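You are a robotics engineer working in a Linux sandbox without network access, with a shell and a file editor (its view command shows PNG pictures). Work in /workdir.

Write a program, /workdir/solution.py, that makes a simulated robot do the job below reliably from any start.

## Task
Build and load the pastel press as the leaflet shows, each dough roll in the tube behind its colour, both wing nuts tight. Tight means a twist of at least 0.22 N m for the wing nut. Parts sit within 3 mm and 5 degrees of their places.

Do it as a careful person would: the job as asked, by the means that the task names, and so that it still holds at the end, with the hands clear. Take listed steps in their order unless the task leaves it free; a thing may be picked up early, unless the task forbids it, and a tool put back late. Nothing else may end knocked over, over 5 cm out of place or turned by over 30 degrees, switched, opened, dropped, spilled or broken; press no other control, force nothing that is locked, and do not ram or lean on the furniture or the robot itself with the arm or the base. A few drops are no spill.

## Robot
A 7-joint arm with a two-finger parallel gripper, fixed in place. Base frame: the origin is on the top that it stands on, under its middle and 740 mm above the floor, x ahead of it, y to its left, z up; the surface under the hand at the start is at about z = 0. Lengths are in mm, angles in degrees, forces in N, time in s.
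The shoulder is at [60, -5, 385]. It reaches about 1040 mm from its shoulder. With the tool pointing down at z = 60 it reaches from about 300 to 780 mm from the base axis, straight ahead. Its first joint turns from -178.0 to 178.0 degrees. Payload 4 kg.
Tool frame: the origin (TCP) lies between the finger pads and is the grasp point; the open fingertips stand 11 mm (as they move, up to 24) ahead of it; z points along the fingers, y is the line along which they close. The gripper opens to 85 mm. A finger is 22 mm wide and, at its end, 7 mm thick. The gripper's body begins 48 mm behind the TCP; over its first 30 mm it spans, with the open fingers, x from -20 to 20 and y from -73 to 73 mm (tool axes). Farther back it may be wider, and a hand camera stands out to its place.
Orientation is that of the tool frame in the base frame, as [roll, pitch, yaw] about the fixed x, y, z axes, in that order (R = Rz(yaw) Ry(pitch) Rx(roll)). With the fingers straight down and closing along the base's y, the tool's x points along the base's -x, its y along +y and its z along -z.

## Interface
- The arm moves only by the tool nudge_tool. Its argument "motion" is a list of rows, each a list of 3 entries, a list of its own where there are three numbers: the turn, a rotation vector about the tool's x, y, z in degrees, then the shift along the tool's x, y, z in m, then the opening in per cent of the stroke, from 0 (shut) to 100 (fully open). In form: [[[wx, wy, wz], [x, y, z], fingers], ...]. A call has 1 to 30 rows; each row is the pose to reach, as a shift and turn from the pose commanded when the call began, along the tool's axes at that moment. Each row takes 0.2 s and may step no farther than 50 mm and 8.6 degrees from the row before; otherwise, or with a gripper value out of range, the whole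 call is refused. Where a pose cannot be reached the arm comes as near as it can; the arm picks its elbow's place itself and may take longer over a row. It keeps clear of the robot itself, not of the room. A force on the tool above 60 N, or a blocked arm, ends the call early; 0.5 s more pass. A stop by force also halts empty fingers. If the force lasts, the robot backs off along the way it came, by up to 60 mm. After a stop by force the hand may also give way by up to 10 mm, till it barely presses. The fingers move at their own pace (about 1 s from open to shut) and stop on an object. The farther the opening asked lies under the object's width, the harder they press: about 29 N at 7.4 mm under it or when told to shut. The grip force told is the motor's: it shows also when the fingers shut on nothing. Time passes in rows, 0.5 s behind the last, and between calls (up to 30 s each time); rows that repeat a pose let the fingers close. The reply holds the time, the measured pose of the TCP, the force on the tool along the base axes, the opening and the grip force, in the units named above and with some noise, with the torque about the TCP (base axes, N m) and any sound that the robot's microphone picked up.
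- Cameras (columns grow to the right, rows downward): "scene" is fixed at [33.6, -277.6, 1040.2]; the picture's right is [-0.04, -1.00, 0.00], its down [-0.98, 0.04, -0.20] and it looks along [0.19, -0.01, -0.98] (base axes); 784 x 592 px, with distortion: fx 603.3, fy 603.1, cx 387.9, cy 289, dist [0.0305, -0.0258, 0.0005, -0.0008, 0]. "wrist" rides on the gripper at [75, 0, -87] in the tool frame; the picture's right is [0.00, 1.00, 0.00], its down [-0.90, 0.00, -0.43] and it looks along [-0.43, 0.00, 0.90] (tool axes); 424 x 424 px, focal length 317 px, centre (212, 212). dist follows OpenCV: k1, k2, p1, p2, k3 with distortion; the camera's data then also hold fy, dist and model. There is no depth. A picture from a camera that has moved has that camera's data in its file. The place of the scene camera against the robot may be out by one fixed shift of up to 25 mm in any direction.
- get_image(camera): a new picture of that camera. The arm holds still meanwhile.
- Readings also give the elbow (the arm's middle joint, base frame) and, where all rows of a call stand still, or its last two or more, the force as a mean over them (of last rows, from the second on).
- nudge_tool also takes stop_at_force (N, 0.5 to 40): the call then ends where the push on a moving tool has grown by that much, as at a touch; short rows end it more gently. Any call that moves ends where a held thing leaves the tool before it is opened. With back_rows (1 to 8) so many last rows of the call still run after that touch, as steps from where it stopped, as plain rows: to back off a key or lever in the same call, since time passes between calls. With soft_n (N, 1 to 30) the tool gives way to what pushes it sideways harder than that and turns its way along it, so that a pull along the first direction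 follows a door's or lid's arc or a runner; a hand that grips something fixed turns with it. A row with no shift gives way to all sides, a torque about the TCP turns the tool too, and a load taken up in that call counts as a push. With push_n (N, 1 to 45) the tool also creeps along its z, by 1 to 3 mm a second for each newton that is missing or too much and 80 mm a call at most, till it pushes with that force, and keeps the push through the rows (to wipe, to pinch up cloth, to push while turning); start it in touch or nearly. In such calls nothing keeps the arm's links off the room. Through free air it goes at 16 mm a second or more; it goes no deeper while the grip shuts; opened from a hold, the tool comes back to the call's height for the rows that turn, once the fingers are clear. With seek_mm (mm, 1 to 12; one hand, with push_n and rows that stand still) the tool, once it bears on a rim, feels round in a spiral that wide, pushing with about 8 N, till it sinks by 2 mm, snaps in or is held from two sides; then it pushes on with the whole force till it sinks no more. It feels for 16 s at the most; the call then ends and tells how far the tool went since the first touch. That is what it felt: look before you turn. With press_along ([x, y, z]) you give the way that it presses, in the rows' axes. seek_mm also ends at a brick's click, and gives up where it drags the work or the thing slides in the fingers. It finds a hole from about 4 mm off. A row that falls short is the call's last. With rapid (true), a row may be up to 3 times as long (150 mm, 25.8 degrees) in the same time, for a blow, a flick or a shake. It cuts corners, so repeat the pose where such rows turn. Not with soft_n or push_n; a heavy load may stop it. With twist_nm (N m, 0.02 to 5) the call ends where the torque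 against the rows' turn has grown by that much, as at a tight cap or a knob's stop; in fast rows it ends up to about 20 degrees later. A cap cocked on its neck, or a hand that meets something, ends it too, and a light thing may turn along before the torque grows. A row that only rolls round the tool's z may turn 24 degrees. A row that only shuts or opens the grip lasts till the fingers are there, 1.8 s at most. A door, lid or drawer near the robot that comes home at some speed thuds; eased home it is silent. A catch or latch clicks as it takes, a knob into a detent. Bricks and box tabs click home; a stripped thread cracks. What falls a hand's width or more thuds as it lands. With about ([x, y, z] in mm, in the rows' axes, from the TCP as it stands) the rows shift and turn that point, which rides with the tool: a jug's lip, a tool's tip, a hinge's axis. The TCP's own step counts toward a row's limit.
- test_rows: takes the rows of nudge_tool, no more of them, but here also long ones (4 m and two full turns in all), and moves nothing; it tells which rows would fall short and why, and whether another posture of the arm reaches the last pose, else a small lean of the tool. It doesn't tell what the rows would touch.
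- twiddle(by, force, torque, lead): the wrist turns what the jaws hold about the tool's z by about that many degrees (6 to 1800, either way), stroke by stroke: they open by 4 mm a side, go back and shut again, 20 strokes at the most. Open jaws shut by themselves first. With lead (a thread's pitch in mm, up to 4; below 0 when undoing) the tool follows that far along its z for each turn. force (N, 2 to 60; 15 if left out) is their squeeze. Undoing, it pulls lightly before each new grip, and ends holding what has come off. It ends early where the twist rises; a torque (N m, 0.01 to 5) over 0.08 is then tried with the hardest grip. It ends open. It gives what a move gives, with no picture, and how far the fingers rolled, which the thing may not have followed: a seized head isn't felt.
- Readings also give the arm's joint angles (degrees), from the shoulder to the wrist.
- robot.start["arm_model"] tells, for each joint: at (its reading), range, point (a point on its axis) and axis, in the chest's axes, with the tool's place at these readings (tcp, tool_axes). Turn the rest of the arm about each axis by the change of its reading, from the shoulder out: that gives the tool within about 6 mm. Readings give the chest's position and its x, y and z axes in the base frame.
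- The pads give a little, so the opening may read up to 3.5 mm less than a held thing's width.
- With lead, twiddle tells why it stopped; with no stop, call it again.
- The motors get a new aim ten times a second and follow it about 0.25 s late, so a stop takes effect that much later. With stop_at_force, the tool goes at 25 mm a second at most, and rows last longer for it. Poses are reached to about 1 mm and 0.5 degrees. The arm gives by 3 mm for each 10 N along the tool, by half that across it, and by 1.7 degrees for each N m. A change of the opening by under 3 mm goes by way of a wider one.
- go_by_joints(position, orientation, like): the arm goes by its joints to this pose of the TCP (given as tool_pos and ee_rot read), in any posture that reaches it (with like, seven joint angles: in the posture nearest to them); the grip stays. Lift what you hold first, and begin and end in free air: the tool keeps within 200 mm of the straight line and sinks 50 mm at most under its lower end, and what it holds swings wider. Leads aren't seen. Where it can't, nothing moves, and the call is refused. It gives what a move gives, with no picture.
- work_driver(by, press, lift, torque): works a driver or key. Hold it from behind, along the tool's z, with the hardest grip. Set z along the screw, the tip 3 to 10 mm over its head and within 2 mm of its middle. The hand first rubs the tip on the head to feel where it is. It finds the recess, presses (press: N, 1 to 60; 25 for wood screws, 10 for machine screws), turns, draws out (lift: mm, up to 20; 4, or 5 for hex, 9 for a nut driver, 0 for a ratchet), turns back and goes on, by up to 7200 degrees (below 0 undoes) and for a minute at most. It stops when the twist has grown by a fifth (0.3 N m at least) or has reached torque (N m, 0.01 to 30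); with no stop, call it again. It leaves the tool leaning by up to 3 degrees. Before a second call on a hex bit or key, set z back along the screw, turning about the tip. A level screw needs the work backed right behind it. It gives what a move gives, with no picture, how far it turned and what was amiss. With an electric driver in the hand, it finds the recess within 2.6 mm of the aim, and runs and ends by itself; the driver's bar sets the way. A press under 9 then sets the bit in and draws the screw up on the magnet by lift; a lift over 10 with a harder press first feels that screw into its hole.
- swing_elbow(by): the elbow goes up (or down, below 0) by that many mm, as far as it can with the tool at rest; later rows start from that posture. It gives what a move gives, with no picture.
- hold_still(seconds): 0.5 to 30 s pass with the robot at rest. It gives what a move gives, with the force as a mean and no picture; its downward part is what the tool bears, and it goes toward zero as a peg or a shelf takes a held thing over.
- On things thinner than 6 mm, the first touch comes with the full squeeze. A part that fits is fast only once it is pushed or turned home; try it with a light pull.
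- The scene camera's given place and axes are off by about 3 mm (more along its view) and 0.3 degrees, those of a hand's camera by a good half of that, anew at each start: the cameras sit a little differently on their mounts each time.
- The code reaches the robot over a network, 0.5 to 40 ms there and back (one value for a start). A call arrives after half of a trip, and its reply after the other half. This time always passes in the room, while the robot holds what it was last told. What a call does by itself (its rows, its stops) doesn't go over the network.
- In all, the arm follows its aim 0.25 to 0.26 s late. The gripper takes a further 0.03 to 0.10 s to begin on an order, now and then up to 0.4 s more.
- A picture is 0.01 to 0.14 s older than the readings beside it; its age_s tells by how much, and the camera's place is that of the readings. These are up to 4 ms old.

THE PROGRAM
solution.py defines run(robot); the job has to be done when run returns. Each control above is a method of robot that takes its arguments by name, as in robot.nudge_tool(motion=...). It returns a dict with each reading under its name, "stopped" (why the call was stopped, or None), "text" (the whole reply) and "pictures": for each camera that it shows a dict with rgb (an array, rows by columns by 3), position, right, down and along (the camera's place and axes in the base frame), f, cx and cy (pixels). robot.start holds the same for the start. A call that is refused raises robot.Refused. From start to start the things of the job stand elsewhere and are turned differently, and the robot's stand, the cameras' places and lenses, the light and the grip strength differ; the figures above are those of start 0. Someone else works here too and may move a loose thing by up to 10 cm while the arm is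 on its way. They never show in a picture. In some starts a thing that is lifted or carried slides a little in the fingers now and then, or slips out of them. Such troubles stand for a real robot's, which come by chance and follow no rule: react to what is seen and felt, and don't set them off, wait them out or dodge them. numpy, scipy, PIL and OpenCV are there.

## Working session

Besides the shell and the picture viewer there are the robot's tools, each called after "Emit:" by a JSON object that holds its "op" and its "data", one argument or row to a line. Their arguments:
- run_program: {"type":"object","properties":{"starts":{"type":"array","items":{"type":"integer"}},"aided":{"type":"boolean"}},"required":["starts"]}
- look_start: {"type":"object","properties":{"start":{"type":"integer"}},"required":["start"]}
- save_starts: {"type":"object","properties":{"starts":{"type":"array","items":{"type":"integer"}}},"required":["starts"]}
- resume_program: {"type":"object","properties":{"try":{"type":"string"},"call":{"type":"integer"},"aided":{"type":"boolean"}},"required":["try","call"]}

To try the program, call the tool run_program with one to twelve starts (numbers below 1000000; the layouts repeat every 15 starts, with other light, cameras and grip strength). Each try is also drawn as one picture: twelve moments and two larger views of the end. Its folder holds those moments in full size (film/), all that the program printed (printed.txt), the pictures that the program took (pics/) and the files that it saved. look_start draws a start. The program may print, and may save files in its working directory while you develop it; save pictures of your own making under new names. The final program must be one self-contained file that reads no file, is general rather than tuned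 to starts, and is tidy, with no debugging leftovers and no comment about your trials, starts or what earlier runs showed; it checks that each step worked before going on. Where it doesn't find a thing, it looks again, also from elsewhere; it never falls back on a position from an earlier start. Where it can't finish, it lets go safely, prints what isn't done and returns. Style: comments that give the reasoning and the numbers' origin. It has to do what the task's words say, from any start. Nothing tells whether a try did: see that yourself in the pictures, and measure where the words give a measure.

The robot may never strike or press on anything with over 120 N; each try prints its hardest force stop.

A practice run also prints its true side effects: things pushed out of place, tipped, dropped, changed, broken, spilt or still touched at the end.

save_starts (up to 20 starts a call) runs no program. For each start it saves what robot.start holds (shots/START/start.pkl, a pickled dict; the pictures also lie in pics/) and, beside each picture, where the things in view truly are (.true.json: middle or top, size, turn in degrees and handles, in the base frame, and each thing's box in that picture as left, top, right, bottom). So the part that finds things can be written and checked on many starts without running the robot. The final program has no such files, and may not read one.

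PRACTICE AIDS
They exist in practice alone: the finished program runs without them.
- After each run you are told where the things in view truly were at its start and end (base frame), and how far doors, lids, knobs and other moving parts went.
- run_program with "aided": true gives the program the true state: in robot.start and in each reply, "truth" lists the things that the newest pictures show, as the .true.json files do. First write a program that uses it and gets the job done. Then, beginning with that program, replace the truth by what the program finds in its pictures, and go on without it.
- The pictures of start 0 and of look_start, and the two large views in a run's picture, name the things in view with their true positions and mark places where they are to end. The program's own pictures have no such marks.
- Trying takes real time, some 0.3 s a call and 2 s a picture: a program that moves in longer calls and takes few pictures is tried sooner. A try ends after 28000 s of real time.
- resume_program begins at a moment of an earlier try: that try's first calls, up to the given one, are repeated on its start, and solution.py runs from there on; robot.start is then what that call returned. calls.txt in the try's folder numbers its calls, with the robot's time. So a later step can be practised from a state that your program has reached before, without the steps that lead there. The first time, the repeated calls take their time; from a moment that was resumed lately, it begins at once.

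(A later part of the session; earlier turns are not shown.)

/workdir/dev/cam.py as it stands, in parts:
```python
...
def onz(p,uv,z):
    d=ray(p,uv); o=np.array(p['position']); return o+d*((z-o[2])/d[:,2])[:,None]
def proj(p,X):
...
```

View /workdir/v/a.png

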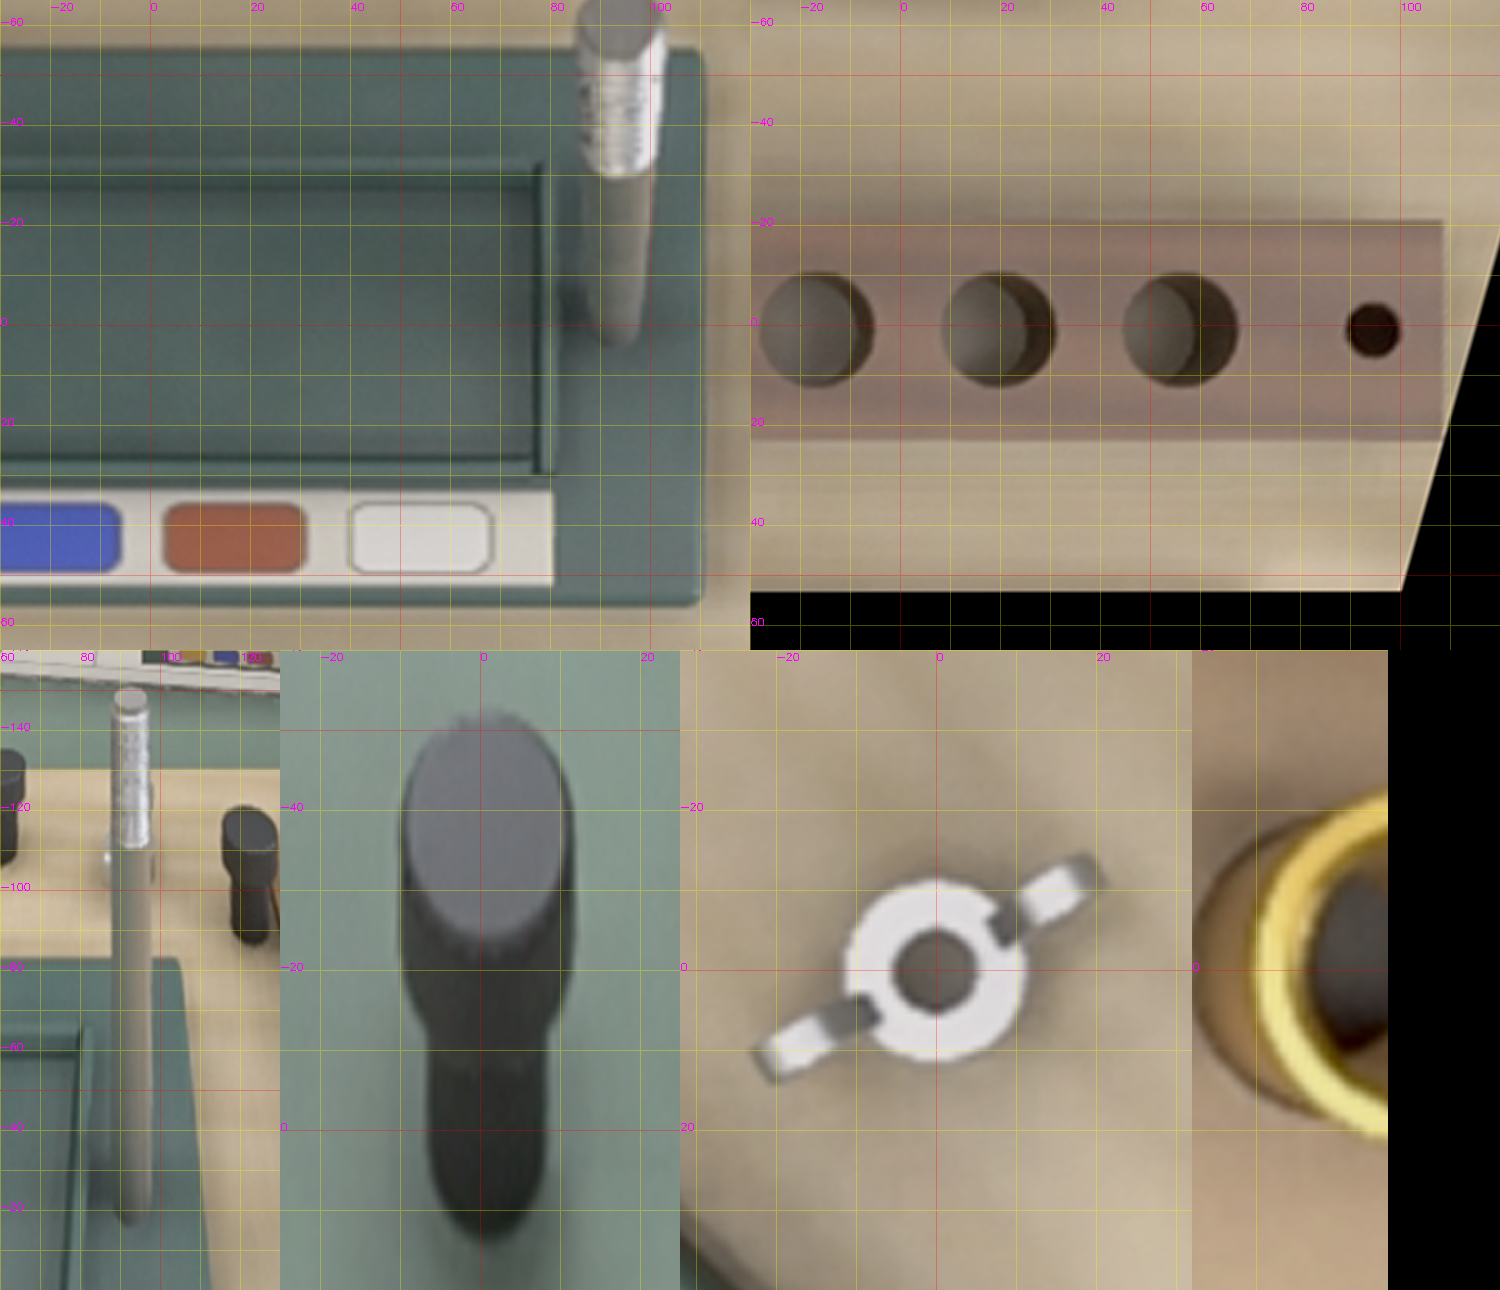

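```bash
cd /workdir; mkdir -p src; cat > src/10_geometry.py <<'EOF'
import cv2
import numpy as np
from scipy import ndimage
from scipy.spatial.transform import Rotation

# ---------------------------------------------------------------------------
# Geometry. Lengths are in mm, angles in degrees; a pose is a 4 x 4 matrix.
# ---------------------------------------------------------------------------

X, Y, Z = np.eye(3)


def unit(v):
    return v / np.maximum(np.linalg.norm(v, axis=-1, keepdims=True), 1e-9)


def pose(place=(0, 0, 0), axes=None):
    T = np.eye(4)
    T[:3, 3] = place
    if axes is not None:
        T[:3, :3] = axes
    return T


def shift(x, y, z):
    return pose((x, y, z))


def turn(axis, degrees=1.0):
    """The pose that turns by degrees times the length of axis."""
    return pose(axes=cv2.Rodrigues(np.radians(np.asarray(axis, float) * degrees))[0])


def turn_vector(T):
    return Rotation.from_matrix(T[:3, :3]).as_rotvec(degrees=True)


def inverse(T):
    return pose(-T[:3, :3].T @ T[:3, 3], T[:3, :3].T)


def apply(T, points):
    return np.asarray(points, float) @ T[:3, :3].T + T[:3, 3]


def heading(v):
    return np.degrees(np.arctan2(v[1], v[0]))


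def angle_between(a, b):
    return np.degrees(np.arccos(np.clip(unit(a) @ unit(b), -1, 1)))


def flat_pose(x, y, z, yaw):
    return shift(x, y, z) @ turn(Z, yaw)


def difference(A, B):
    """Shift and turn from pose A to pose B, in A's axes."""
    D = inverse(A) @ B
    return D[:3, 3], turn_vector(D)


def between(A, B, share):
    move, rotation = difference(A, B)
    return A @ pose(move * share) @ turn(rotation, share)


class Solid:
    """A box, or a cylinder along its own z, given by its middle and half sizes."""

    def __init__(self, T, half, is_round):
        self.T, self.half, self.is_round = T, np.array(half, float), is_round

    def moved(self, T):
        return Solid(T @ self.T, self.half, self.is_round)

    def distance(self, points):
        """Signed distance of the points from the surface, below 0 inside."""
        p = (points - self.T[:3, 3]) @ self.T[:3, :3]
        if self.is_round:
            d = np.stack([np.hypot(p[..., 0], p[..., 1]) - self.half[0],
                          np.abs(p[..., 2]) - self.half[2]], -1)
        else:
            d = np.abs(p) - self.half
        return np.linalg.norm(np.maximum(d, 0), axis=-1) + np.minimum(d.max(-1), 0)

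    def hides(self, points, eye, grow):
        """Which points the solid, grown by that much, hides from the eye."""
        p = (points - self.T[:3, 3]) @ self.T[:3, :3]
        d = (eye - points) @ self.T[:3, :3]
        d[np.abs(d) < 1e-9] = 1e-9
        half = self.half + grow
        a, b = (-half - p) / d, (half - p) / d
        enter, leave = np.minimum(a, b), np.maximum(a, b)
        if self.is_round:
            dd = (d[:, :2] ** 2).sum(1)
            mid = -(p[:, :2] * d[:, :2]).sum(1) / dd
            square = mid ** 2 - ((p[:, :2] ** 2).sum(1) - half[0] ** 2) / dd
            width = np.where(square > 0, np.sqrt(np.abs(square)), -1)
            enter[:, :2], leave[:, :2] = (mid - width)[:, None], (mid + width)[:, None]
        return np.maximum(enter.max(1), 0) < np.minimum(leave.min(1), 1)

    def surface(self, step):
        """Points on the surface, about a step apart."""
        ticks = [np.linspace(-h, h, int(np.ceil(2 * h / step)) + 1) for h in self.half]
        if self.is_round:
            r = self.half[0]
            rings = [(r, z) for z in ticks[2]]
            rings += [(s, z) for s in np.arange(0, r - step / 2, step) for z in ticks[2][[0, -1]]]
            p = np.vstack([circle(0, 0, z, s, step)[0] for s, z in rings])
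        else:
            p = np.stack(np.meshgrid(*ticks), -1).reshape(-1, 3)
            p = p[(np.abs(p) > self.half - 1e-6).any(1)]
        return apply(self.T, p)


def box(x, y, z):
    """A box from its ranges along the three axes."""
    low, high = np.sort([x, y, z]).T
    return Solid(pose((low + high) / 2), (high - low) / 2, False)


def cylinder(radius, z, x=0, y=0):
    return Solid(shift(x, y, (z[0] + z[1]) / 2), (radius, radius, abs(z[1] - z[0]) / 2), True)


def line(a, b, step=3.0):
    """Points and tangents along a straight edge; its corners are left out."""
    a, b = np.array(a, float), np.array(b, float)
    n = max(int(np.linalg.norm(b - a) / step), 1)
    return a + np.outer((np.arange(n) + 0.5) / n, b - a), np.tile(unit(b - a), (n, 1))


def circle(x, y, z, radius, step=1.6):
    n = max(int(2 * np.pi * radius / step), 8)
    a = np.arange(n) * 2 * np.pi / n
    c, s = np.cos(a), np.sin(a)
    return np.c_[x + radius * c, y + radius * s, np.full(n, z)], np.c_[-s, c, np.zeros(n)]


def join(curves):
    return tuple(np.vstack(part) for part in zip(*curves))


def rectangle(x, y, z, corner=0.0, step=3.0):
    """The four sides of a level rectangle, less its rounded corners."""
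    return join([line((x[0] + corner, v, z), (x[1] - corner, v, z), step) for v in y]
                + [line((u, y[0] + corner, z), (u, y[1] - corner, z), step) for u in x])


def box_edges(x, y, z, corner=1.0, step=3.0):
    return join([rectangle(x, y, h, corner, step) for h in z]
                + [line((u, v, z[0]), (u, v, z[1]), step) for u in x for v in y])


EOF
cat > src/20_models.py <<'EOF'
# ---------------------------------------------------------------------------
# The parts, as measured in close hand-camera pictures. Each one's origin is in
# the middle of its underside, with x along its length.
# ---------------------------------------------------------------------------

BOARD_TOP = 8.0
PLATE_TOP = 14.0                      # of the press base
SLAB_TOP = PLATE_TOP + 16.0
BLOCK_TOP = SLAB_TOP + 22.0
TUBE_TOP = SLAB_TOP + 55.0
ROLL_TOP = SLAB_TOP + 38.0
RAM_TOP = ROLL_TOP + 40.0
BAR_TOP = RAM_TOP + 16.0
STUD_TOP = 140.0
STUDS = (-92.0, 92.0)
BORES = (-54.0, -18.0, 18.0, 54.0)    # of the block; the colour chips lie in front of them
CHIP_Y = -42.5
RACK_COLUMNS = (-78.0, -26.0, 26.0, 78.0)
RACK_ROWS = {"roll": -58.0, "ram": 0.0, "tube": 58.0}
RACK_TOP = 10.0


class Model:
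    """A part's solids, the edges that it shows, and the cylinders whose outline it shows."""

    def __init__(self, name, solids, edges, outlined=(), is_round=False):
        self.name, self.solids, self.outlined, self.is_round = name, solids, outlined, is_round
        self.points, self.tangents = join(edges)
        self.surface = np.vstack([s.surface(max(4.0, s.half.max() / 12)) for s in solids])
        self.middle = (self.surface.min(0) + self.surface.max(0)) / 2
        self.size = np.ptp(self.surface, axis=0)
        self.radius = np.linalg.norm(self.surface - self.middle, axis=1).max()

    def contour(self, eye):
        """Edge points and tangents for an eye at that place in the part's frame."""
        curves = [(self.points, self.tangents)]
        for c in self.outlined:
            middle, (r, _, h) = c.T[:3, 3], c.half
            to_eye = (eye - middle) * (1, 1, 0)
            near = r / np.linalg.norm(to_eye)
            if near < 0.9:
                e = unit(to_eye)
                for side in (-1, 1):
                    p = middle + r * (near * e + side * np.sqrt(1 - near ** 2) * np.cross(Z, e))
                    curves.append(line(p - h * Z, p + h * Z, 2.0))
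        return join(curves)


def plank(name, length, width, height, holes=()):
    ranges = (-length / 2, length / 2), (-width / 2, width / 2), (0, height)
    rims = [circle(x, 0, height, r) for x, r in holes]
    return Model(name, [box(*ranges)], [box_edges(*ranges)] + rims)


def make_base():
    plate = (-110, 110), (-55, 55), (0, PLATE_TOP)
    studs = [cylinder(5, (PLATE_TOP, STUD_TOP), x) for x in STUDS]
    threads = [cylinder(5, (104, STUD_TOP - 1), x) for x in STUDS]
    rim = box((-80, 80), (-30, 30), (PLATE_TOP, PLATE_TOP + 4))
    edges = [box_edges(*plate, corner=4), rectangle((-80, 80), (-52, -33.5), PLATE_TOP + 0.2, 1, 2)]
    edges += [rectangle((x - 14, x + 14), (CHIP_Y - 7, CHIP_Y + 7), PLATE_TOP + 0.2, 3.5, 2) for x in BORES]
    edges += [circle(x, 0, STUD_TOP, 4.4, 0.8) for x in STUDS]
    return Model("base", [box(*plate), rim] + studs, edges, threads)


def make_rack():
    body = (-104, 104), (-84, 84), (0, RACK_TOP)
    holes = [circle(x, RACK_ROWS["ram"], RACK_TOP, 8.5, 1.0) for x in RACK_COLUMNS]
    return Model("rack", [box(*body)], [rectangle(*body[:2], RACK_TOP, 2, 5)] + holes)


def make_turned(name, steps, rims):
    solids = [cylinder(r, z) for r, z in steps]
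    return Model(name, solids, [circle(0, 0, z, r) for r, z in rims], solids, is_round=True)


def make_nut():
    hub = cylinder(11, (0, 10))
    wings = [box((side * 9, side * 23), (-2.5, 2.5), (5, 20)) for side in (-1, 1)]
    edges = [circle(0, 0, 10, 11, 1.2), circle(0, 0, 0, 11), circle(0, 0, 10, 5.2, 1.0)]
    edges += [line((side * 13, y, 20), (side * 22, y, 20), 1.2) for side in (-1, 1) for y in (-2.5, 2.5)]
    return Model("wing nut", [hub] + wings, edges, [hub])


BOARD = Model("board", [box((-380, 380), (-115, 115), (0, BOARD_TOP))],
              [rectangle((-380, 380), (-115, 115), BOARD_TOP, 2, 8)])
RACK = make_rack()
BASE = make_base()
SLAB = plank("slab", 150, 50, 16)
BLOCK = plank("block", 212, 44, 22, [(x, 11.5) for x in BORES] + [(x, 5.5) for x in STUDS])
BAR = plank("bar", 212, 30, 16, [(x, 5.6) for x in STUDS])
TUBE = make_turned("tube", [(11, (0, 55))], [(11, 0), (11, 55), (8.5, 55), (8.5, 0)])
ROLL = make_turned("roll", [(7.5, (0, 38))], [(7.3, 0), (7.3, 38)])
RAM = make_turned("ram", [(7.5, (0, 26)), (11, (26, 40))], [(7.3, 0), (11, 26), (10.8, 40)])
NUT = make_nut()


class Thing:
    """A part of the job and where it is believed to be."""

    def __init__(self, model, T, colour=None):
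        self.model, self.T, self.colour = model, T, colour

    def __str__(self):
        return f"{self.colour} {self.model.name}" if self.colour else self.model.name

    @property
    def middle(self):
        return apply(self.T, self.model.middle)

    def solids(self):
        return [s.moved(self.T) for s in self.model.solids]


# ---------------------------------------------------------------------------
# The hand, in the tool frame, from the data sheet and side views of it.
# ---------------------------------------------------------------------------

STROKE = 85.0
PAD_HALF = 11.0
# The hand camera's place and axes (right, down, along): it looks in by 25.5 degrees.
MOUNT = shift(75, 0, -87.4) @ turn(Y, -25.5) @ turn(Z, 90)


def fingertip(opening):
    """How far the tips stand ahead of the TCP: they swing on links 57 mm long."""
    return np.sqrt(57.2 ** 2 - (opening / 2 - 5.2) ** 2) - 32.6


def finger_solids(opening):
    tip, y = fingertip(opening), opening / 2
    pads = [box((-PAD_HALF, PAD_HALF), (s * y, s * (y + 7)), (tip - 38, tip)) for s in (-1, 1)]
    backs = [box((-8, 8), (s * (y + 7), s * (y + 13.5)), (tip - 38, tip - 6)) for s in (-1, 1)]
    return pads + backs


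def body_solids(opening):
    tip, y = fingertip(opening), opening / 2
    links = []
    for s in (-1, 1):
        links += [box((-17.5, 17.5), (s * y, s * (y + 15)), (tip - 52, tip - 38)),
                  box((-14, 14), (s * y, s * (y + 32)), (tip - 62, tip - 41)),
                  box((-14, 14), (0, s * max(y + 32, 56)), (tip - 82, tip - 62)),
                  box((-14, 14), (0, s * max(y + 32, 67)), (-92, tip - 82))]
    camera = Solid(MOUNT @ shift(0, 0, -13), (13, 13, 12), False)
    return links + [box((-20, 20), (-42, 42), (-101, -48)), cylinder(39, (-300, -101)),
                    box((-54, -30), (-19, 19), (-119, -82)), camera, box((37, 70), (-6, 6), (-126, -104)),
                    box((33, 78), (-46, 46), (-165, -139))]


EOF
cat > src/30_vision.py <<'EOF'
# ---------------------------------------------------------------------------
# Seeing: a part's edges are projected into the pictures and its pose is moved
# till they lie on the edges found there.
# ---------------------------------------------------------------------------

class View:
    """A picture, freed of distortion, with the camera's pose and the hand in front of it."""

    def __init__(self, picture):
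        self.focal = np.array([picture["f"], picture.get("fy", picture["f"])])
        self.centre = np.array([picture["cx"], picture["cy"]])
        rgb = picture["rgb"]
        if "dist" in picture:
            K = np.array([[self.focal[0], 0, self.centre[0]], [0, self.focal[1], self.centre[1]], [0, 0, 1]])
            rgb = cv2.undistort(rgb, K, np.array(picture["dist"], float))
        self.rgb = rgb.astype(np.float32)
        self.smooth = cv2.GaussianBlur(self.rgb, (0, 0), 0.6)
        u, _, vt = np.linalg.svd(np.c_[picture["right"], picture["down"], picture["along"]])
        self.given = pose(picture["position"], u @ vt)
        self.T = self.given
        self.tool = None
        self.hand = []

    @property
    def eye(self):
        return self.T[:3, 3]

    def project(self, points):
        p = (points - self.eye) @ self.T[:3, :3]
        return p[..., :2] / np.maximum(p[..., 2:], 1.0) * self.focal + self.centre

    def ray(self, pixels):
        p = (np.asarray(pixels, float) - self.centre) / self.focal
        return np.concatenate([p, np.ones_like(p[..., :1])], -1) @ self.T[:3, :3].T

    def on_level(self, pixels, z):
        d = self.ray(pixels)
        return self.eye + d * (z - self.eye[2]) / np.minimum(d[..., 2:], -1e-3)

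    def inside(self, pixels, border=3):
        return ((pixels > border) & (pixels < np.array(self.rgb.shape[1::-1]) - 1 - border)).all(-1)

    def sees(self, points, others=()):
        """Which points are in the picture and hidden neither by the hand nor by other solids."""
        seen = self.inside(self.project(points))
        for solids, grow in ((self.hand, 1.5), (others, -0.4)):
            for solid in solids:
                seen[seen] = ~solid.hides(points[seen], self.eye, grow)
        return seen

    def sample(self, pixels, image=None):
        """The image's values at an array of pixel places."""
        image = self.smooth if image is None else image
        flat = pixels.reshape(-1, 2).astype(np.float32)
        # remap takes maps with sides under 32768 only, so the list is folded.
        folded = np.pad(flat, ((0, -len(flat) % 512 + 512), (0, 0))).reshape(-1, 512, 2)
        values = cv2.remap(image, folded, None, cv2.INTER_LINEAR, borderMode=cv2.BORDER_REPLICATE)
        return values.reshape(-1, *image.shape[2:])[:len(flat)].reshape(pixels.shape[:-1] + image.shape[2:])

    def contour(self, model, T, others=()):
        """The visible edge points of a part, with their pixels and normals in the picture."""
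        points, tangents = model.contour(apply(inverse(T), self.eye))
        points, tangents = apply(T, points), tangents @ T[:3, :3].T
        seen = self.sees(points, [s.moved(T) for s in model.solids] + list(others))
        points, tangents = points[seen], tangents[seen]
        pixels = self.project(points)
        along = self.project(points + 0.1 * tangents) - pixels
        # An edge seen nearly end-on is crowded into few pixels and has no direction.
        scale = 0.1 * self.focal[0] / np.linalg.norm(points - self.eye, axis=1)
        keep = np.linalg.norm(along, axis=1) > 0.3 * scale
        along = unit(along[keep])
        return points[keep], pixels[keep], np.c_[-along[:, 1], along[:, 0]]

    def find_edges(self, pixels, normals, reach):
        """Offset in pixels along each normal to the nearest clear edge, and its weight (0 to 1)."""
        steps = np.arange(-np.ceil(reach) - 1.5, np.ceil(reach) + 1.6, 0.5)
        sideways = normals[:, ::-1] * (1, -1)
        grid = pixels[:, None] + steps[:, None] * normals[:, None]
        left, mid, right = (self.sample(grid + s * sideways[:, None]) for s in (-1, 0, 1))
        profile = (left + mid + right) / 3
        across = np.linalg.norm(profile[:, 2:] - profile[:, :-2], axis=2)
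        lengthwise = np.linalg.norm(right - left, axis=2)[:, 1:-1] / 2
        # A step counts against the local brightness, as edges in shade are fainter.
        floor = 2.0 + 0.025 * profile[:, 1:-1].mean(2)
        before, here, after = across[:, :-2], across[:, 1:-1], across[:, 2:]
        steps, floor, lengthwise = steps[2:-2], floor[:, 1:-1], lengthwise[:, 1:-1]
        clear = (here >= before) & (here > after) & (here > floor) & (lengthwise < 0.6 * here)
        strength = clear * here / (here + 2 * floor)
        best = np.argmax(strength * np.exp(-0.5 * (steps / (0.8 * reach)) ** 2), axis=1)
        i = np.arange(len(best)), best
        bend = np.minimum(before[i] - 2 * here[i] + after[i], -1e-6)
        return steps[best] + np.clip(0.25 * (before[i] - after[i]) / bend, -0.25, 0.25), strength[i]

    def slopes(self, points, normals):
        """How many pixels each point moves along its normal per mm along the base axes."""
        p = (points - self.eye) @ self.T[:3, :3]
        n = normals * self.focal / p[:, 2:]
        return np.c_[n, -(n * p[:, :2]).sum(1) / p[:, 2]] @ self.T[:3, :3].T


def edge_equations(view, model, T, others, reach, pivot):
    """Rows that tie a small shift and turn of the part about the pivot to the edges' offsets."""
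    points, pixels, normals = view.contour(model, T, others)
    offsets, weights = view.find_edges(pixels, normals, reach)
    slopes = view.slopes(points, normals)
    return np.c_[slopes, np.radians(np.cross(points - pivot, slopes))], offsets, weights


def robust_solve(A, b, weights, stiffness, pull, scale):
    """Least squares with a prior, in which rows far off by the scale count little."""
    x = np.zeros(A.shape[1])
    for _ in range(4):
        # Edge points scatter by about 0.3 pixel and neighbours err alike: 0.6 pixel each.
        w = weights / (1 + ((b - A @ x) / scale) ** 2) ** 2 / 0.6 ** 2
        H = (A * w[:, None]).T @ A + stiffness
        x = np.linalg.solve(H, A.T @ (w * b) + pull)
    return x, H


def moved_about(T, pivot, step):
    return pose(pivot + step[:3]) @ turn(step[3:]) @ pose(-pivot) @ T


def support(views, model, T, others=()):
    """The share of the part's visible edge points that lie on an edge, and their number."""
    hits = []
    for view in views:
        _, pixels, normals = view.contour(model, T, others)
        offsets, weights = view.find_edges(pixels, normals, 1.0)
        hits.append(np.minimum(weights / 0.5, 1) * np.exp(-0.5 * (offsets / 0.9) ** 2))
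    hits = np.concatenate(hits)
    return hits.sum() / (len(hits) + 5), len(hits)


def fit(views, model, T, spread, others=(), reaches=(5, 3, 2, 1.5, 1.5), axes=np.eye(3), pivot=None):
    """The part's pose that best fits the views.

    spread holds how far the pose may be from T: mm along and degrees about the given axes.
    """
    pivot = apply(T, model.middle) if pivot is None else pivot
    frame = np.kron(np.eye(2), axes)
    stiffness = frame @ np.diag(1 / np.square(np.array(spread, float))) @ frame.T
    total = np.zeros(6)
    for reach in reaches:
        now = moved_about(T, pivot, total)
        rows = [edge_equations(v, model, now, others, reach, pivot + total[:3]) for v in views]
        A, b, w = (np.concatenate(part) for part in zip(*rows))
        total += robust_solve(A, b, w, stiffness, -stiffness @ total, 0.6 * reach)[0]
    return moved_about(T, pivot, total)


def calibrate(views, things, spreads):
    """The hand camera's true pose against its given one, from parts seen from several sides.

    The parts' poses and the camera's are fitted together; views and things are updated.
    """
    # The mount is off by about 2 mm and 0.2 degrees.
    spread = np.concatenate([[2.5, 2.5, 2.5, 0.3, 0.3, 0.3]] + list(spreads))
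    stiffness = np.diag(1 / np.square(spread))
    starts, pivots = [t.T for t in things], [t.middle for t in things]
    total = np.zeros(len(spread))
    for reach in (5, 4, 3, 2, 1.5, 1.5, 1.5):
        rows = []
        for view in views:
            for i, thing in enumerate(things):
                others = [s for t in things if t is not thing for s in t.solids()]
                J, b, w = edge_equations(view, thing.model, thing.T, others, reach, thing.middle)
                A = np.zeros((len(b), len(total)))
                A[:, 6 * i + 6:6 * i + 12] = J
                # Moving the camera shows like moving the part the other way.
                about_eye = J[:, 3:] + np.radians(np.cross(thing.middle - view.eye, J[:, :3]))
                A[:, :6] = -np.c_[J[:, :3] @ view.T[:3, :3], about_eye @ view.T[:3, :3]]
                rows.append((A, b, w))
        A, b, w = (np.concatenate(part) for part in zip(*rows))
        total += robust_solve(A, b, w, stiffness, -stiffness @ total, 0.6 * reach)[0]
        correction = pose(total[:3]) @ turn(total[3:6])
        for view in views:
            view.T = view.given @ correction
        for i, thing in enumerate(things):
            thing.T = moved_about(starts[i], pivots[i], total[6 * i + 6:6 * i + 12])
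    return correction


EOF
cat > dev/lib.py <<'EOF'
import glob,pickle,sys
for f in sorted(glob.glob('/workdir/src/[0-9]*.py')): exec(compile(open(f).read(),f,'exec'))
np.set_printoptions(precision=2,suppress=True,linewidth=200)
def L(f): return pickle.load(open(f,'rb'))
def save(f,im): cv2.imwrite(f,np.clip(im,0,255).astype('u1')[...,::-1])
def draw(v,things,s=2,others=(),crop=None,label=None):
    im=cv2.resize(np.clip(v.rgb,0,255).astype('u1'),None,fx=s,fy=s,interpolation=cv2.INTER_CUBIC)
    allp=[]
    for t in things:
        ot=[q for u in things if u is not t for q in u.solids()]+list(others)
        P,px,n=v.contour(t.model,t.T,ot)
        if not len(P): continue
        allp.append(px)
        o,w=v.find_edges(px,n,1.5)
        for p,oo,ww in zip(px,o,w):
            q=np.round((p+0.5)*s-0.5).astype(int)
            c=(0,255,0) if ww>0 and abs(oo)<0.5 else ((255,255,0) if ww>0 and abs(oo)<1.2 else (255,0,0))
            im[q[1]:q[1]+1+(s>2),q[0]:q[0]+1+(s>2)]=c
    if crop:
        c=v.project(things[0].middle)*s; h=crop*s//2
        im=np.pad(im,((h*2,h*2),(h*2,h*2),(0,0)))
        c=np.clip(c,-h,424*s+h).astype(int)+2*h
        im=im[c[1]-h:c[1]+h,c[0]-h:c[0]+h].copy()
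    if label: cv2.putText(im,label,(3,12),0,0.45,(255,0,255))
    return im
def grid(ims,cols):
    h=max(i.shape[0] for i in ims);w=max(i.shape[1] for i in ims)
    W=np.zeros((h*((len(ims)+cols-1)//cols),w*cols,3),'u1')
    for k,i in enumerate(ims): W[k//cols*h:k//cols*h+i.shape[0],k%cols*w:k%cols*w+i.shape[1]]=i
    return W
def desc(T): return '%s yaw %.2f tilt %s'%(T[:3,3],heading(T[:3,0]),np.degrees(T[:2,2]))
EOF
cat > dev/t1.py <<'EOF'
exec(open('/workdir/dev/lib.py').read())
import time
names='base_top base_a base_b base_c stud stud2 rack rack2 tube tube2 dough dough2 ram ram2 block block2 bar bar2 nut nut2'.split()
V={}
for n in names:
    v=View(L(f'runs/004_start2/{n}.pkl')['pictures']['wrist']); v.centre=v.centre+float(sys.argv[1])
    v.tool=v.given@inverse(MOUNT); v.hand=[s.moved(v.tool) for s in finger_solids(85)+body_solids(85)[:8]]; V[n]=v
th=[Thing(BASE,flat_pose(401,-94,8,-45)),Thing(BLOCK,flat_pose(252,118,8,-45)),Thing(SLAB,flat_pose(199,58,8,-45)),Thing(BAR,flat_pose(279,232,8,132)),Thing(RACK,flat_pose(599,-257,8,-45)),
 Thing(RAM,shift(299,-259,0)),Thing(TUBE,shift(658,-234,8)),Thing(ROLL,shift(540,-279,8)),Thing(NUT,flat_pose(407.7,42,8,27))]
t=time.time()
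D=calibrate(list(V.values()),th,[[5,5,5,3,3,3]]*len(th));print(time.time()-t)
print(D[:3,3],turn_vector(D))
for t in th: print(t,desc(t.T),support(V.values(),t.model,t.T))
for n in names[:6]:
    print(n,desc(fit([V[n]],BASE,th[0].T,[5,5,5,3,3,3])))
save('v/a.png',grid([draw(V[n],th) for n in ('base_top','stud2','rack2','nut')],2))
EOF
python3 dev/t1.py 0; python3 dev/t1.py -0.5
```

```text
7.045856952667236
[-0.37  0.4   3.09] [-0.01  0.15 -0.07]
base [401.71 -93.83  10.59] yaw -44.95 tilt [1.19 1.28] (np.float64(0.727453760931159), 4353)
block [252.89 118.33   8.29] yaw -44.99 tilt [-0.01 -0.23] (np.float64(0.9009753978574846), 2608)
slab [199.92  58.03   7.56] yaw -44.88 tilt [-0.47 -0.59] (np.float64(0.8656786101368547), 794)
bar [279.34 232.28   7.85] yaw 132.22 tilt [-0.96 -0.92] (np.float64(0.8808547811821862), 1208)
rack [ 599.58 -256.37    8.05] yaw -44.98 tilt [-0.92 -0.83] (np.float64(0.7602340055741088), 2848)
ram [ 300.14 -258.93    0.88] yaw 0.00 tilt [-0.12  0.67] (np.float64(0.7983116949610692), 377)
tube [ 658.36 -234.28    7.59] yaw -0.00 tilt [0.54 0.15] (np.float64(0.5969525295901656), 993)
roll [ 540.35 -278.91    6.81] yaw -0.00 tilt [-0.3  -0.64] (np.float64(0.6247017690291456), 510)
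wing nut [408.33  41.7    9.62] yaw 31.26 tilt [1.18 0.91] (np.float64(0.7805400565795071), 1191)
base_top [401.89 -93.69   9.4 ] yaw -45.01 tilt [-0.2   0.02]
base_a [401.99 -93.21   9.23] yaw -44.88 tilt [0.87 0.75]
base_b [401.84 -94.01   8.73] yaw -44.93 tilt [-0.25 -0.01]
base_c [402.76 -92.82   9.38] yaw -44.87 tilt [0.7  0.69]
stud [401.56 -94.09  11.04] yaw -44.96 tilt [1.9  1.66]
stud2 [401.67 -93.82  10.65] yaw -44.92 tilt [1.29 1.37]
6.021272420883179
[-0.57  0.3   3.13] [ 0.05  0.11 -0.07]
base [401.79 -93.78  10.8 ] yaw -44.94 tilt [1.03 0.96] (np.float64(0.7277960112646075), 4354)
block [252.94 118.35   8.35] yaw -45.01 tilt [-0.03 -0.26] (np.float64(0.9027744295679397), 2606)
slab [199.96  58.04   7.6 ] yaw -44.90 tilt [-0.51 -0.5 ] (np.float64(0.8721972346956804), 811)
bar [279.39 232.31   7.85] yaw 132.22 tilt [-0.95 -0.94] (np.float64(0.8844229330968937), 1209)
rack [ 599.62 -256.42    8.04] yaw -45.01 tilt [-0.94 -0.82] (np.float64(0.7577657355206188), 2844)
ram [ 300.14 -258.97    0.84] yaw 0.00 tilt [-0.22  0.66] (np.float64(0.8009344027477302), 377)
tube [ 658.42 -234.24    7.54] yaw -0.00 tilt [0.54 0.08] (np.float64(0.5967308770182468), 993)
roll [ 540.46 -278.78    6.81] yaw -0.00 tilt [-0.39 -0.94] (np.float64(0.6285549852789072), 510)
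wing nut [408.37  41.69   9.64] yaw 31.27 tilt [1.16 0.83] (np.float64(0.7853468088527729), 1194)
base_top [401.94 -93.67   9.36] yaw -45.01 tilt [-0.18 -0.03]
base_a [402.03 -93.14   9.23] yaw -44.89 tilt [0.83 0.74]
base_b [401.88 -94.     8.72] yaw -44.92 tilt [-0.28 -0.03]
base_c [402.79 -92.79   9.43] yaw -44.89 tilt [0.68 0.66]
stud [401.66 -93.89  10.61] yaw -45.03 tilt [1.55 1.25]
stud2 [401.71 -93.83  10.7 ] yaw -44.93 tilt [1.27 1.32]
```

View /workdir/v/a.png

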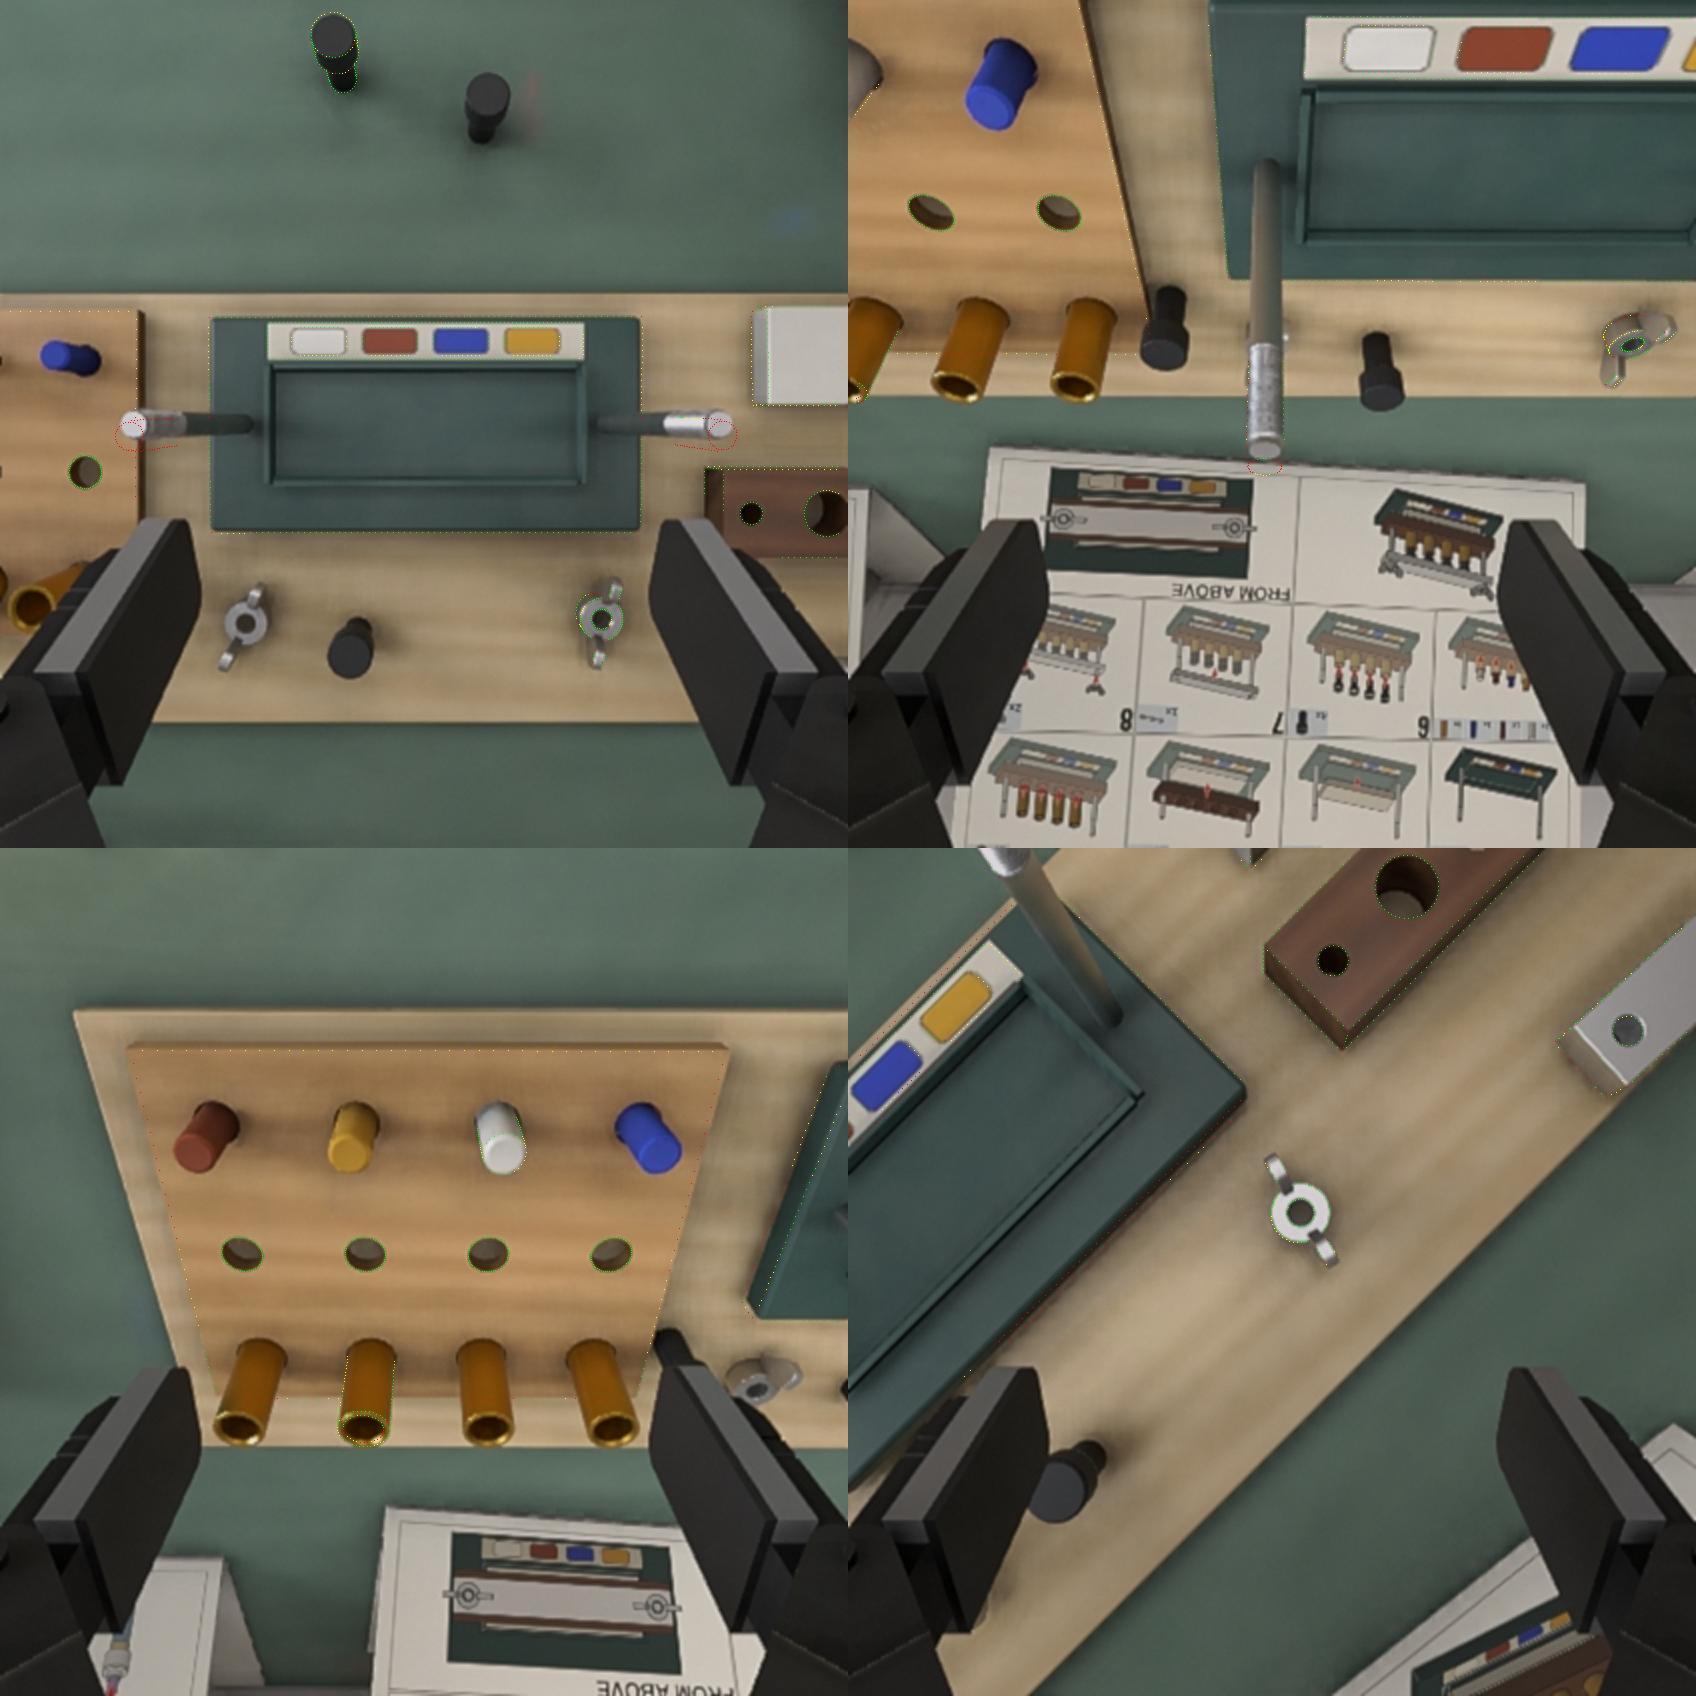

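```bash
cd /workdir; cat > dev/shape.py <<'EOF'
# fit single curves (level lines / circles) of a part to many views: prints offsets (sideways, up)
def probe(views,model,T,name,curve,dirs,others=(),reach=(3,2,1.5,1.2)):
    P0,Tn=curve; x=np.zeros(len(dirs)); dirs=[np.broadcast_to(d,P0.shape) for d in dirs]
    for r in reach:
        P=P0+sum(a*d for a,d in zip(x,dirs)); A=[];b=[];w=[]
        for v in views:
            W=apply(T,P); seen=v.sees(W+ (v.eye-W)*0.02,[s.moved(T) for s in model.solids]+list(others))
            if not seen.any(): continue
            px=v.project(W[seen]); al=unit(v.project(W[seen]+0.1*Tn[seen]@T[:3,:3].T)-px); n=np.c_[-al[:,1],al[:,0]]
            o,ww=v.find_edges(px,n,r); S=v.slopes(W[seen],n)
            A.append(np.stack([(S*(d[seen]@T[:3,:3].T)).sum(1) for d in dirs],1));b.append(o);w.append(ww)
        if not A: print(name,'unseen');return
        A,b,w=map(np.concatenate,(A,b,w)); dx,H=robust_solve(A,b,w,np.eye(len(x))*0.1,np.zeros(len(x)),0.6*r); x+=dx
    res=(b-A@dx)[w>0]
    print(f'{name:28s}',x,'+-',np.sqrt(np.diag(np.linalg.inv(H))),'n',len(b),'found %.2f mad %.2f'%((w>0).mean(),1.48*np.median(abs(res))))
def radial(c,x=0,y=0): return unit((c[0]-(x,y,0))*(1,1,0))
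EOF
cat > dev/t2.py <<'EOF'
exec(open('/workdir/dev/lib.py').read());exec(open('/workdir/dev/shape.py').read())
names='base_top base_a base_b base_c stud stud2 rack rack2 tube tube2 dough dough2 ram ram2 block block2 bar bar2 nut nut2'.split()
V={}
for n in names:
    v=View(L(f'runs/004_start2/{n}.pkl')['pictures']['wrist']); v.centre=v.centre-0.5
    v.tool=v.given@inverse(MOUNT); v.hand=[s.moved(v.tool) for s in finger_solids(85)+body_solids(85)[:8]]; V[n]=v
holes=Model('holes',RACK.solids,[circle(x, 0, RACK_TOP, 8.5, 1.0) for x in RACK_COLUMNS])
th=[Thing(BLOCK,flat_pose(252.8,118.2,8,-45)),Thing(holes,flat_pose(599,-257,8,-45)),Thing(SLAB,flat_pose(199.9,58,8,-45)),Thing(BAR,flat_pose(279.3,232.3,8,132.2))]
vs=list(V.values())
D=calibrate(vs,th,[[5,5,.1,.02,.02,3],[5,5,5,.02,.02,3],[5,5,.1,.02,.02,3],[5,5,.1,.02,.02,3]])
print(D[:3,3],turn_vector(D))
for t in th: print(t,desc(t.T))
for n in names:
  for t in th[:2]:
    if support([V[n]],t.model,t.T)[1]>100: print(n,t,fit([V[n]],t.model,t.T,[5,5,.01,.01,.01,3])[:3,3]-t.T[:3,3])
B=flat_pose(401.6,-93.9,8,-45)
for s in (-1,1):
    for z in (0,14):
        probe(vs,BASE,B,f'plate y{s*55} z{z}',line((-100,s*55,z),(100,s*55,z)),[Y,Z])
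        probe(vs,BASE,B,f'plate x{s*110} z{z}',line((s*110,-45,z),(s*110,45,z)),[X,Z])
    c=circle(s*92,0,140,4.4,.5); probe(vs,BASE,B,f'stud {s}',c,[X,Y,Z,radial(c,s*92)])
    probe(vs,BASE,B,f'label x{s*80}',line((s*80,-50,14),(s*80,-35,14),1),[X,Z])
for y in (-52,-33.5): probe(vs,BASE,B,f'label y{y}',line((-78,y,14),(78,y,14)),[Y,Z])
for x in BORES:
    c=rectangle((x - 14, x + 14), (CHIP_Y - 7, CHIP_Y + 7), PLATE_TOP, 3.5, 1)
    probe(vs,BASE,B,f'chip {x}',c,[X,Y,Z,(c[0]-(x,CHIP_Y,0))*(1/14,0,0),(c[0]-(x,CHIP_Y,0))*(0,1/7,0)])
Rk=th[1].T
for s in (-1,1):
    probe(vs,RACK,Rk,f'rack y{s*84}',line((-100,s*84,10),(100,s*84,10)),[Y,Z],reach=(5,3,2,1.5))
    probe(vs,RACK,Rk,f'rack x{s*104}',line((s*104,-80,10),(s*104,80,10)),[X,Z],reach=(5,3,2,1.5))
for x in RACK_COLUMNS: c=circle(x,0,10,8.5); probe(vs,RACK,Rk,f'rack hole',c,[X,Y,Z,radial(c,x)])
for x,r in [(x,11.5) for x in BORES]+[(x,5.5) for x in STUDS]: c=circle(x,0,22,r); probe(vs,BLOCK,th[0].T,f'block hole {x}',c,[X,Y,Z,radial(c,x)])
for x in STUDS: c=circle(x,0,16,5.6); probe(vs,BAR,th[3].T,f'bar hole {x}',c,[X,Y,Z,radial(c,x)])
N=flat_pose(408.35,41.7,8,31)
for r,z in ((11,10),(5.2,10),(11,0)): c=circle(0,0,z,r,.7); probe(vs,NUT,N,f'nut {r} {z}',c,[X,Y,Z,radial(c)])
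for r,z in ((10.8,40),(11,26),(7.3,0)): c=circle(0,0,z,r,.7); probe(vs,RAM,shift(300.1,-258.9,0),f'ram {r} {z}',c,[X,Y,Z,radial(c)])
for r,z in ((11,55),(8.5,55)): c=circle(0,0,z,r,.7); probe(vs,TUBE,shift(658.4,-234.2,8),f'tube {r} {z}',c,[X,Y,Z,radial(c)])
c=circle(0,0,38,7.3,.7); probe(vs,ROLL,shift(540.4,-278.9,8),f'roll',c,[X,Y,Z,radial(c)])
Bd=flat_pose(0,0,0,-45)@shift(0,0,0); print(apply(inverse(Bd),Rk[:3,3]),apply(inverse(Bd),B[:3,3]))
EOF
python3 dev/t2.py
```

```text
[-0.67  0.1   3.15] [ 0.02  0.09 -0.06]
block [253.02 118.12   8.21] yaw -45.02 tilt [ 0.01 -0.01]
holes [ 599.57 -256.72    8.  ] yaw -45.01 tilt [ 0.01 -0.  ]
slab [199.92  57.88   7.91] yaw -44.91 tilt [ 0.   -0.01]
bar [279.25 231.87   7.96] yaw 132.21 tilt [ 0.   -0.01]
base_top block [ 0.43  0.22 -0.  ]
base_a block [ 0.11  0.2  -0.  ]
base_b holes [ 0.15  0.06 -0.  ]
base_c block [ 0.02 -0.31 -0.  ]
stud holes [ 0.09 -0.05  0.  ]
stud2 holes [ 0.03 -0.13 -0.  ]
rack holes [-0.18  0.15 -0.  ]
rack2 holes [ 0.04  0.04 -0.  ]
tube holes [ 0.    0.06 -0.  ]
tube2 holes [-0.02 -0.05  0.  ]
dough holes [-0.04  0.1   0.  ]
dough2 holes [ 0.1  -0.16 -0.  ]
block block [-0.07  0.1  -0.  ]
block2 block [ 0.06  0.03 -0.  ]
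bar block [-0.27  0.02 -0.  ]
bar2 block [ 0.2  -0.11 -0.  ]
nut block [-0.08  0.02 -0.  ]
plate y-55 z0                [0.16 3.8 ] +- [0.06 0.16] n 226 found 1.00 mad 0.31
plate x-110 z0               [0.36 3.97] +- [0.12 0.27] n 120 found 1.00 mad 0.14
plate y-55 z14               [-0.54 -1.61] +- [0.05 0.15] n 411 found 0.79 mad 0.25
plate x-110 z14              [-0.34 -0.3 ] +- [0.07 0.27] n 202 found 0.84 mad 0.15
stud -1                      [ 0.16 -0.48  0.02 -0.12] +- [0.06 0.04 0.14 0.03] n 165 found 0.98 mad 0.68
label x-80                   [-0.21  4.4 ] +- [0.06 0.17] n 105 found 1.00 mad 0.21
plate y55 z0                 [-1.42  0.3 ] +- [0.68 3.09] n 43 found 1.00 mad 0.14
plate x110 z0                [ -8.14 -10.93] +- [2.15 2.37] n 2 found 1.00 mad 2.03
plate y55 z14                [-0.2   2.02] +- [0.06 0.12] n 541 found 0.92 mad 0.27
plate x110 z14               [-0.04  2.1 ] +- [0.05 0.11] n 228 found 1.00 mad 0.31
stud 1                       [ 0.31 -0.15  0.21 -0.45] +- [0.05 0.06 0.07 0.03] n 220 found 0.99 mad 0.17
label x80                    [0.37 4.28] +- [0.06 0.13] n 119 found 1.00 mad 0.13
label y-52                   [-0.03 -0.21] +- [0.05 0.11] n 349 found 0.98 mad 0.61
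label y-33.5                 [0.45 0.88] +- [0.05 0.13] n 348 found 0.93 mad 0.74
chip -54.0                   [-0.02  0.25  4.34  0.37 -0.04] +- [0.07 0.04 0.09 0.07 0.04] n 376 found 1.00 mad 0.29
chip -18.0                   [ 0.24 -0.94  4.41  0.1   0.94] +- [0.07 0.04 0.08 0.07 0.03] n 387 found 0.99 mad 0.23
chip 18.0                    [ 0.38 -0.82  4.27  0.15  0.97] +- [0.07 0.05 0.12 0.07 0.04] n 336 found 0.99 mad 0.22
chip 54.0                    [-0.29 -1.12  4.15 -0.22  0.62] +- [0.08 0.05 0.11 0.08 0.04] n 358 found 0.99 mad 0.20
rack y-84                    [-1.03  0.01] +- [0.04 0.11] n 440 found 0.92 mad 0.42
rack x-104                   [-1.1  -0.17] +- [0.03 0.06] n 517 found 0.91 mad 0.21
rack y84                     [0.91 0.19] +- [0.07 0.11] n 501 found 0.65 mad 0.21
rack x104                    [-0.65  2.96] +- [0.15 0.24] n 280 found 0.87 mad 0.35
rack hole                    [ 0.    0.01 -0.04 -0.02] +- [0.05 0.05 0.08 0.03] n 342 found 1.00 mad 0.19
rack hole                    [ 0.03 -0.02  0.05 -0.02] +- [0.04 0.05 0.08 0.03] n 355 found 1.00 mad 0.23
rack hole                    [ 0.   -0.    0.01 -0.  ] +- [0.05 0.05 0.11 0.03] n 247 found 1.00 mad 0.19
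rack hole                    [-0.07 -0.01  0.05 -0.01] +- [0.08 0.06 0.15 0.04] n 174 found 1.00 mad 0.23
block hole -54.0             [ 0.07 -0.01 -0.15 -0.02] +- [0.07 0.07 0.28 0.05] n 180 found 1.00 mad 0.15
block hole -18.0             [ 0.02 -0.01 -0.14  0.  ] +- [0.07 0.07 0.29 0.05] n 180 found 0.98 mad 0.20
block hole 18.0              [ 0.02  0.02  0.01 -0.07] +- [0.07 0.07 0.16 0.05] n 205 found 1.00 mad 0.18
block hole 54.0              [ 0.01  0.05 -0.09 -0.12] +- [0.05 0.05 0.09 0.04] n 346 found 1.00 mad 0.19
block hole -92.0             [ 0.07 -0.05  0.11  0.02] +- [0.13 0.1  0.37 0.07] n 84 found 1.00 mad 0.12
block hole 92.0              [ 0.03  0.01  0.02 -0.01] +- [0.06 0.06 0.11 0.04] n 210 found 1.00 mad 0.29
bar hole -92.0               [-0.05  0.08  0.08  0.05] +- [0.09 0.1  0.16 0.06] n 124 found 1.00 mad 0.22
bar hole 92.0                [ 0.08  0.13 -0.03  0.08] +- [0.29 0.2  0.79 0.11] n 42 found 1.00 mad 0.29
nut 11 10                    [ 0.28 -0.17  1.48 -0.02] +- [0.06 0.04 0.09 0.03] n 839 found 0.86 mad 0.40
nut 5.2 10                   [ 0.31 -0.22  1.7  -0.21] +- [0.06 0.05 0.1  0.04] n 426 found 1.00 mad 0.25
nut 11 0                     [ 0.47 -0.02  0.2   0.13] +- [0.1  0.07 0.16 0.07] n 417 found 0.89 mad 0.28
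ram 10.8 40                  [-0.32  0.39 -0.37  0.01] +- [0.04 0.05 0.12 0.03] n 384 found 0.99 mad 0.35
ram 11 26                    [-0.12 -0.12  0.34 -0.3 ] +- [0.08 0.12 0.31 0.09] n 160 found 0.81 mad 0.24
ram 7.3 0                    [-0.12 -0.02  1.27  0.02] +- [0.09 0.14 0.31 0.09] n 116 found 1.00 mad 0.18
tube 11 55                   [ 0.59 -0.   -0.56 -0.08] +- [0.04 0.03 0.06 0.02] n 626 found 0.95 mad 0.34
tube 8.5 55                  [-0.24 -0.6  -0.34 -0.59] +- [0.06 0.05 0.08 0.03] n 472 found 0.93 mad 0.69
roll                         [-0.13 -0.7  -1.24 -0.11] +- [0.04 0.04 0.07 0.03] n 416 found 0.98 mad 0.38
[605.49 242.43   8.  ] [350.37 217.58   8.  ]
```

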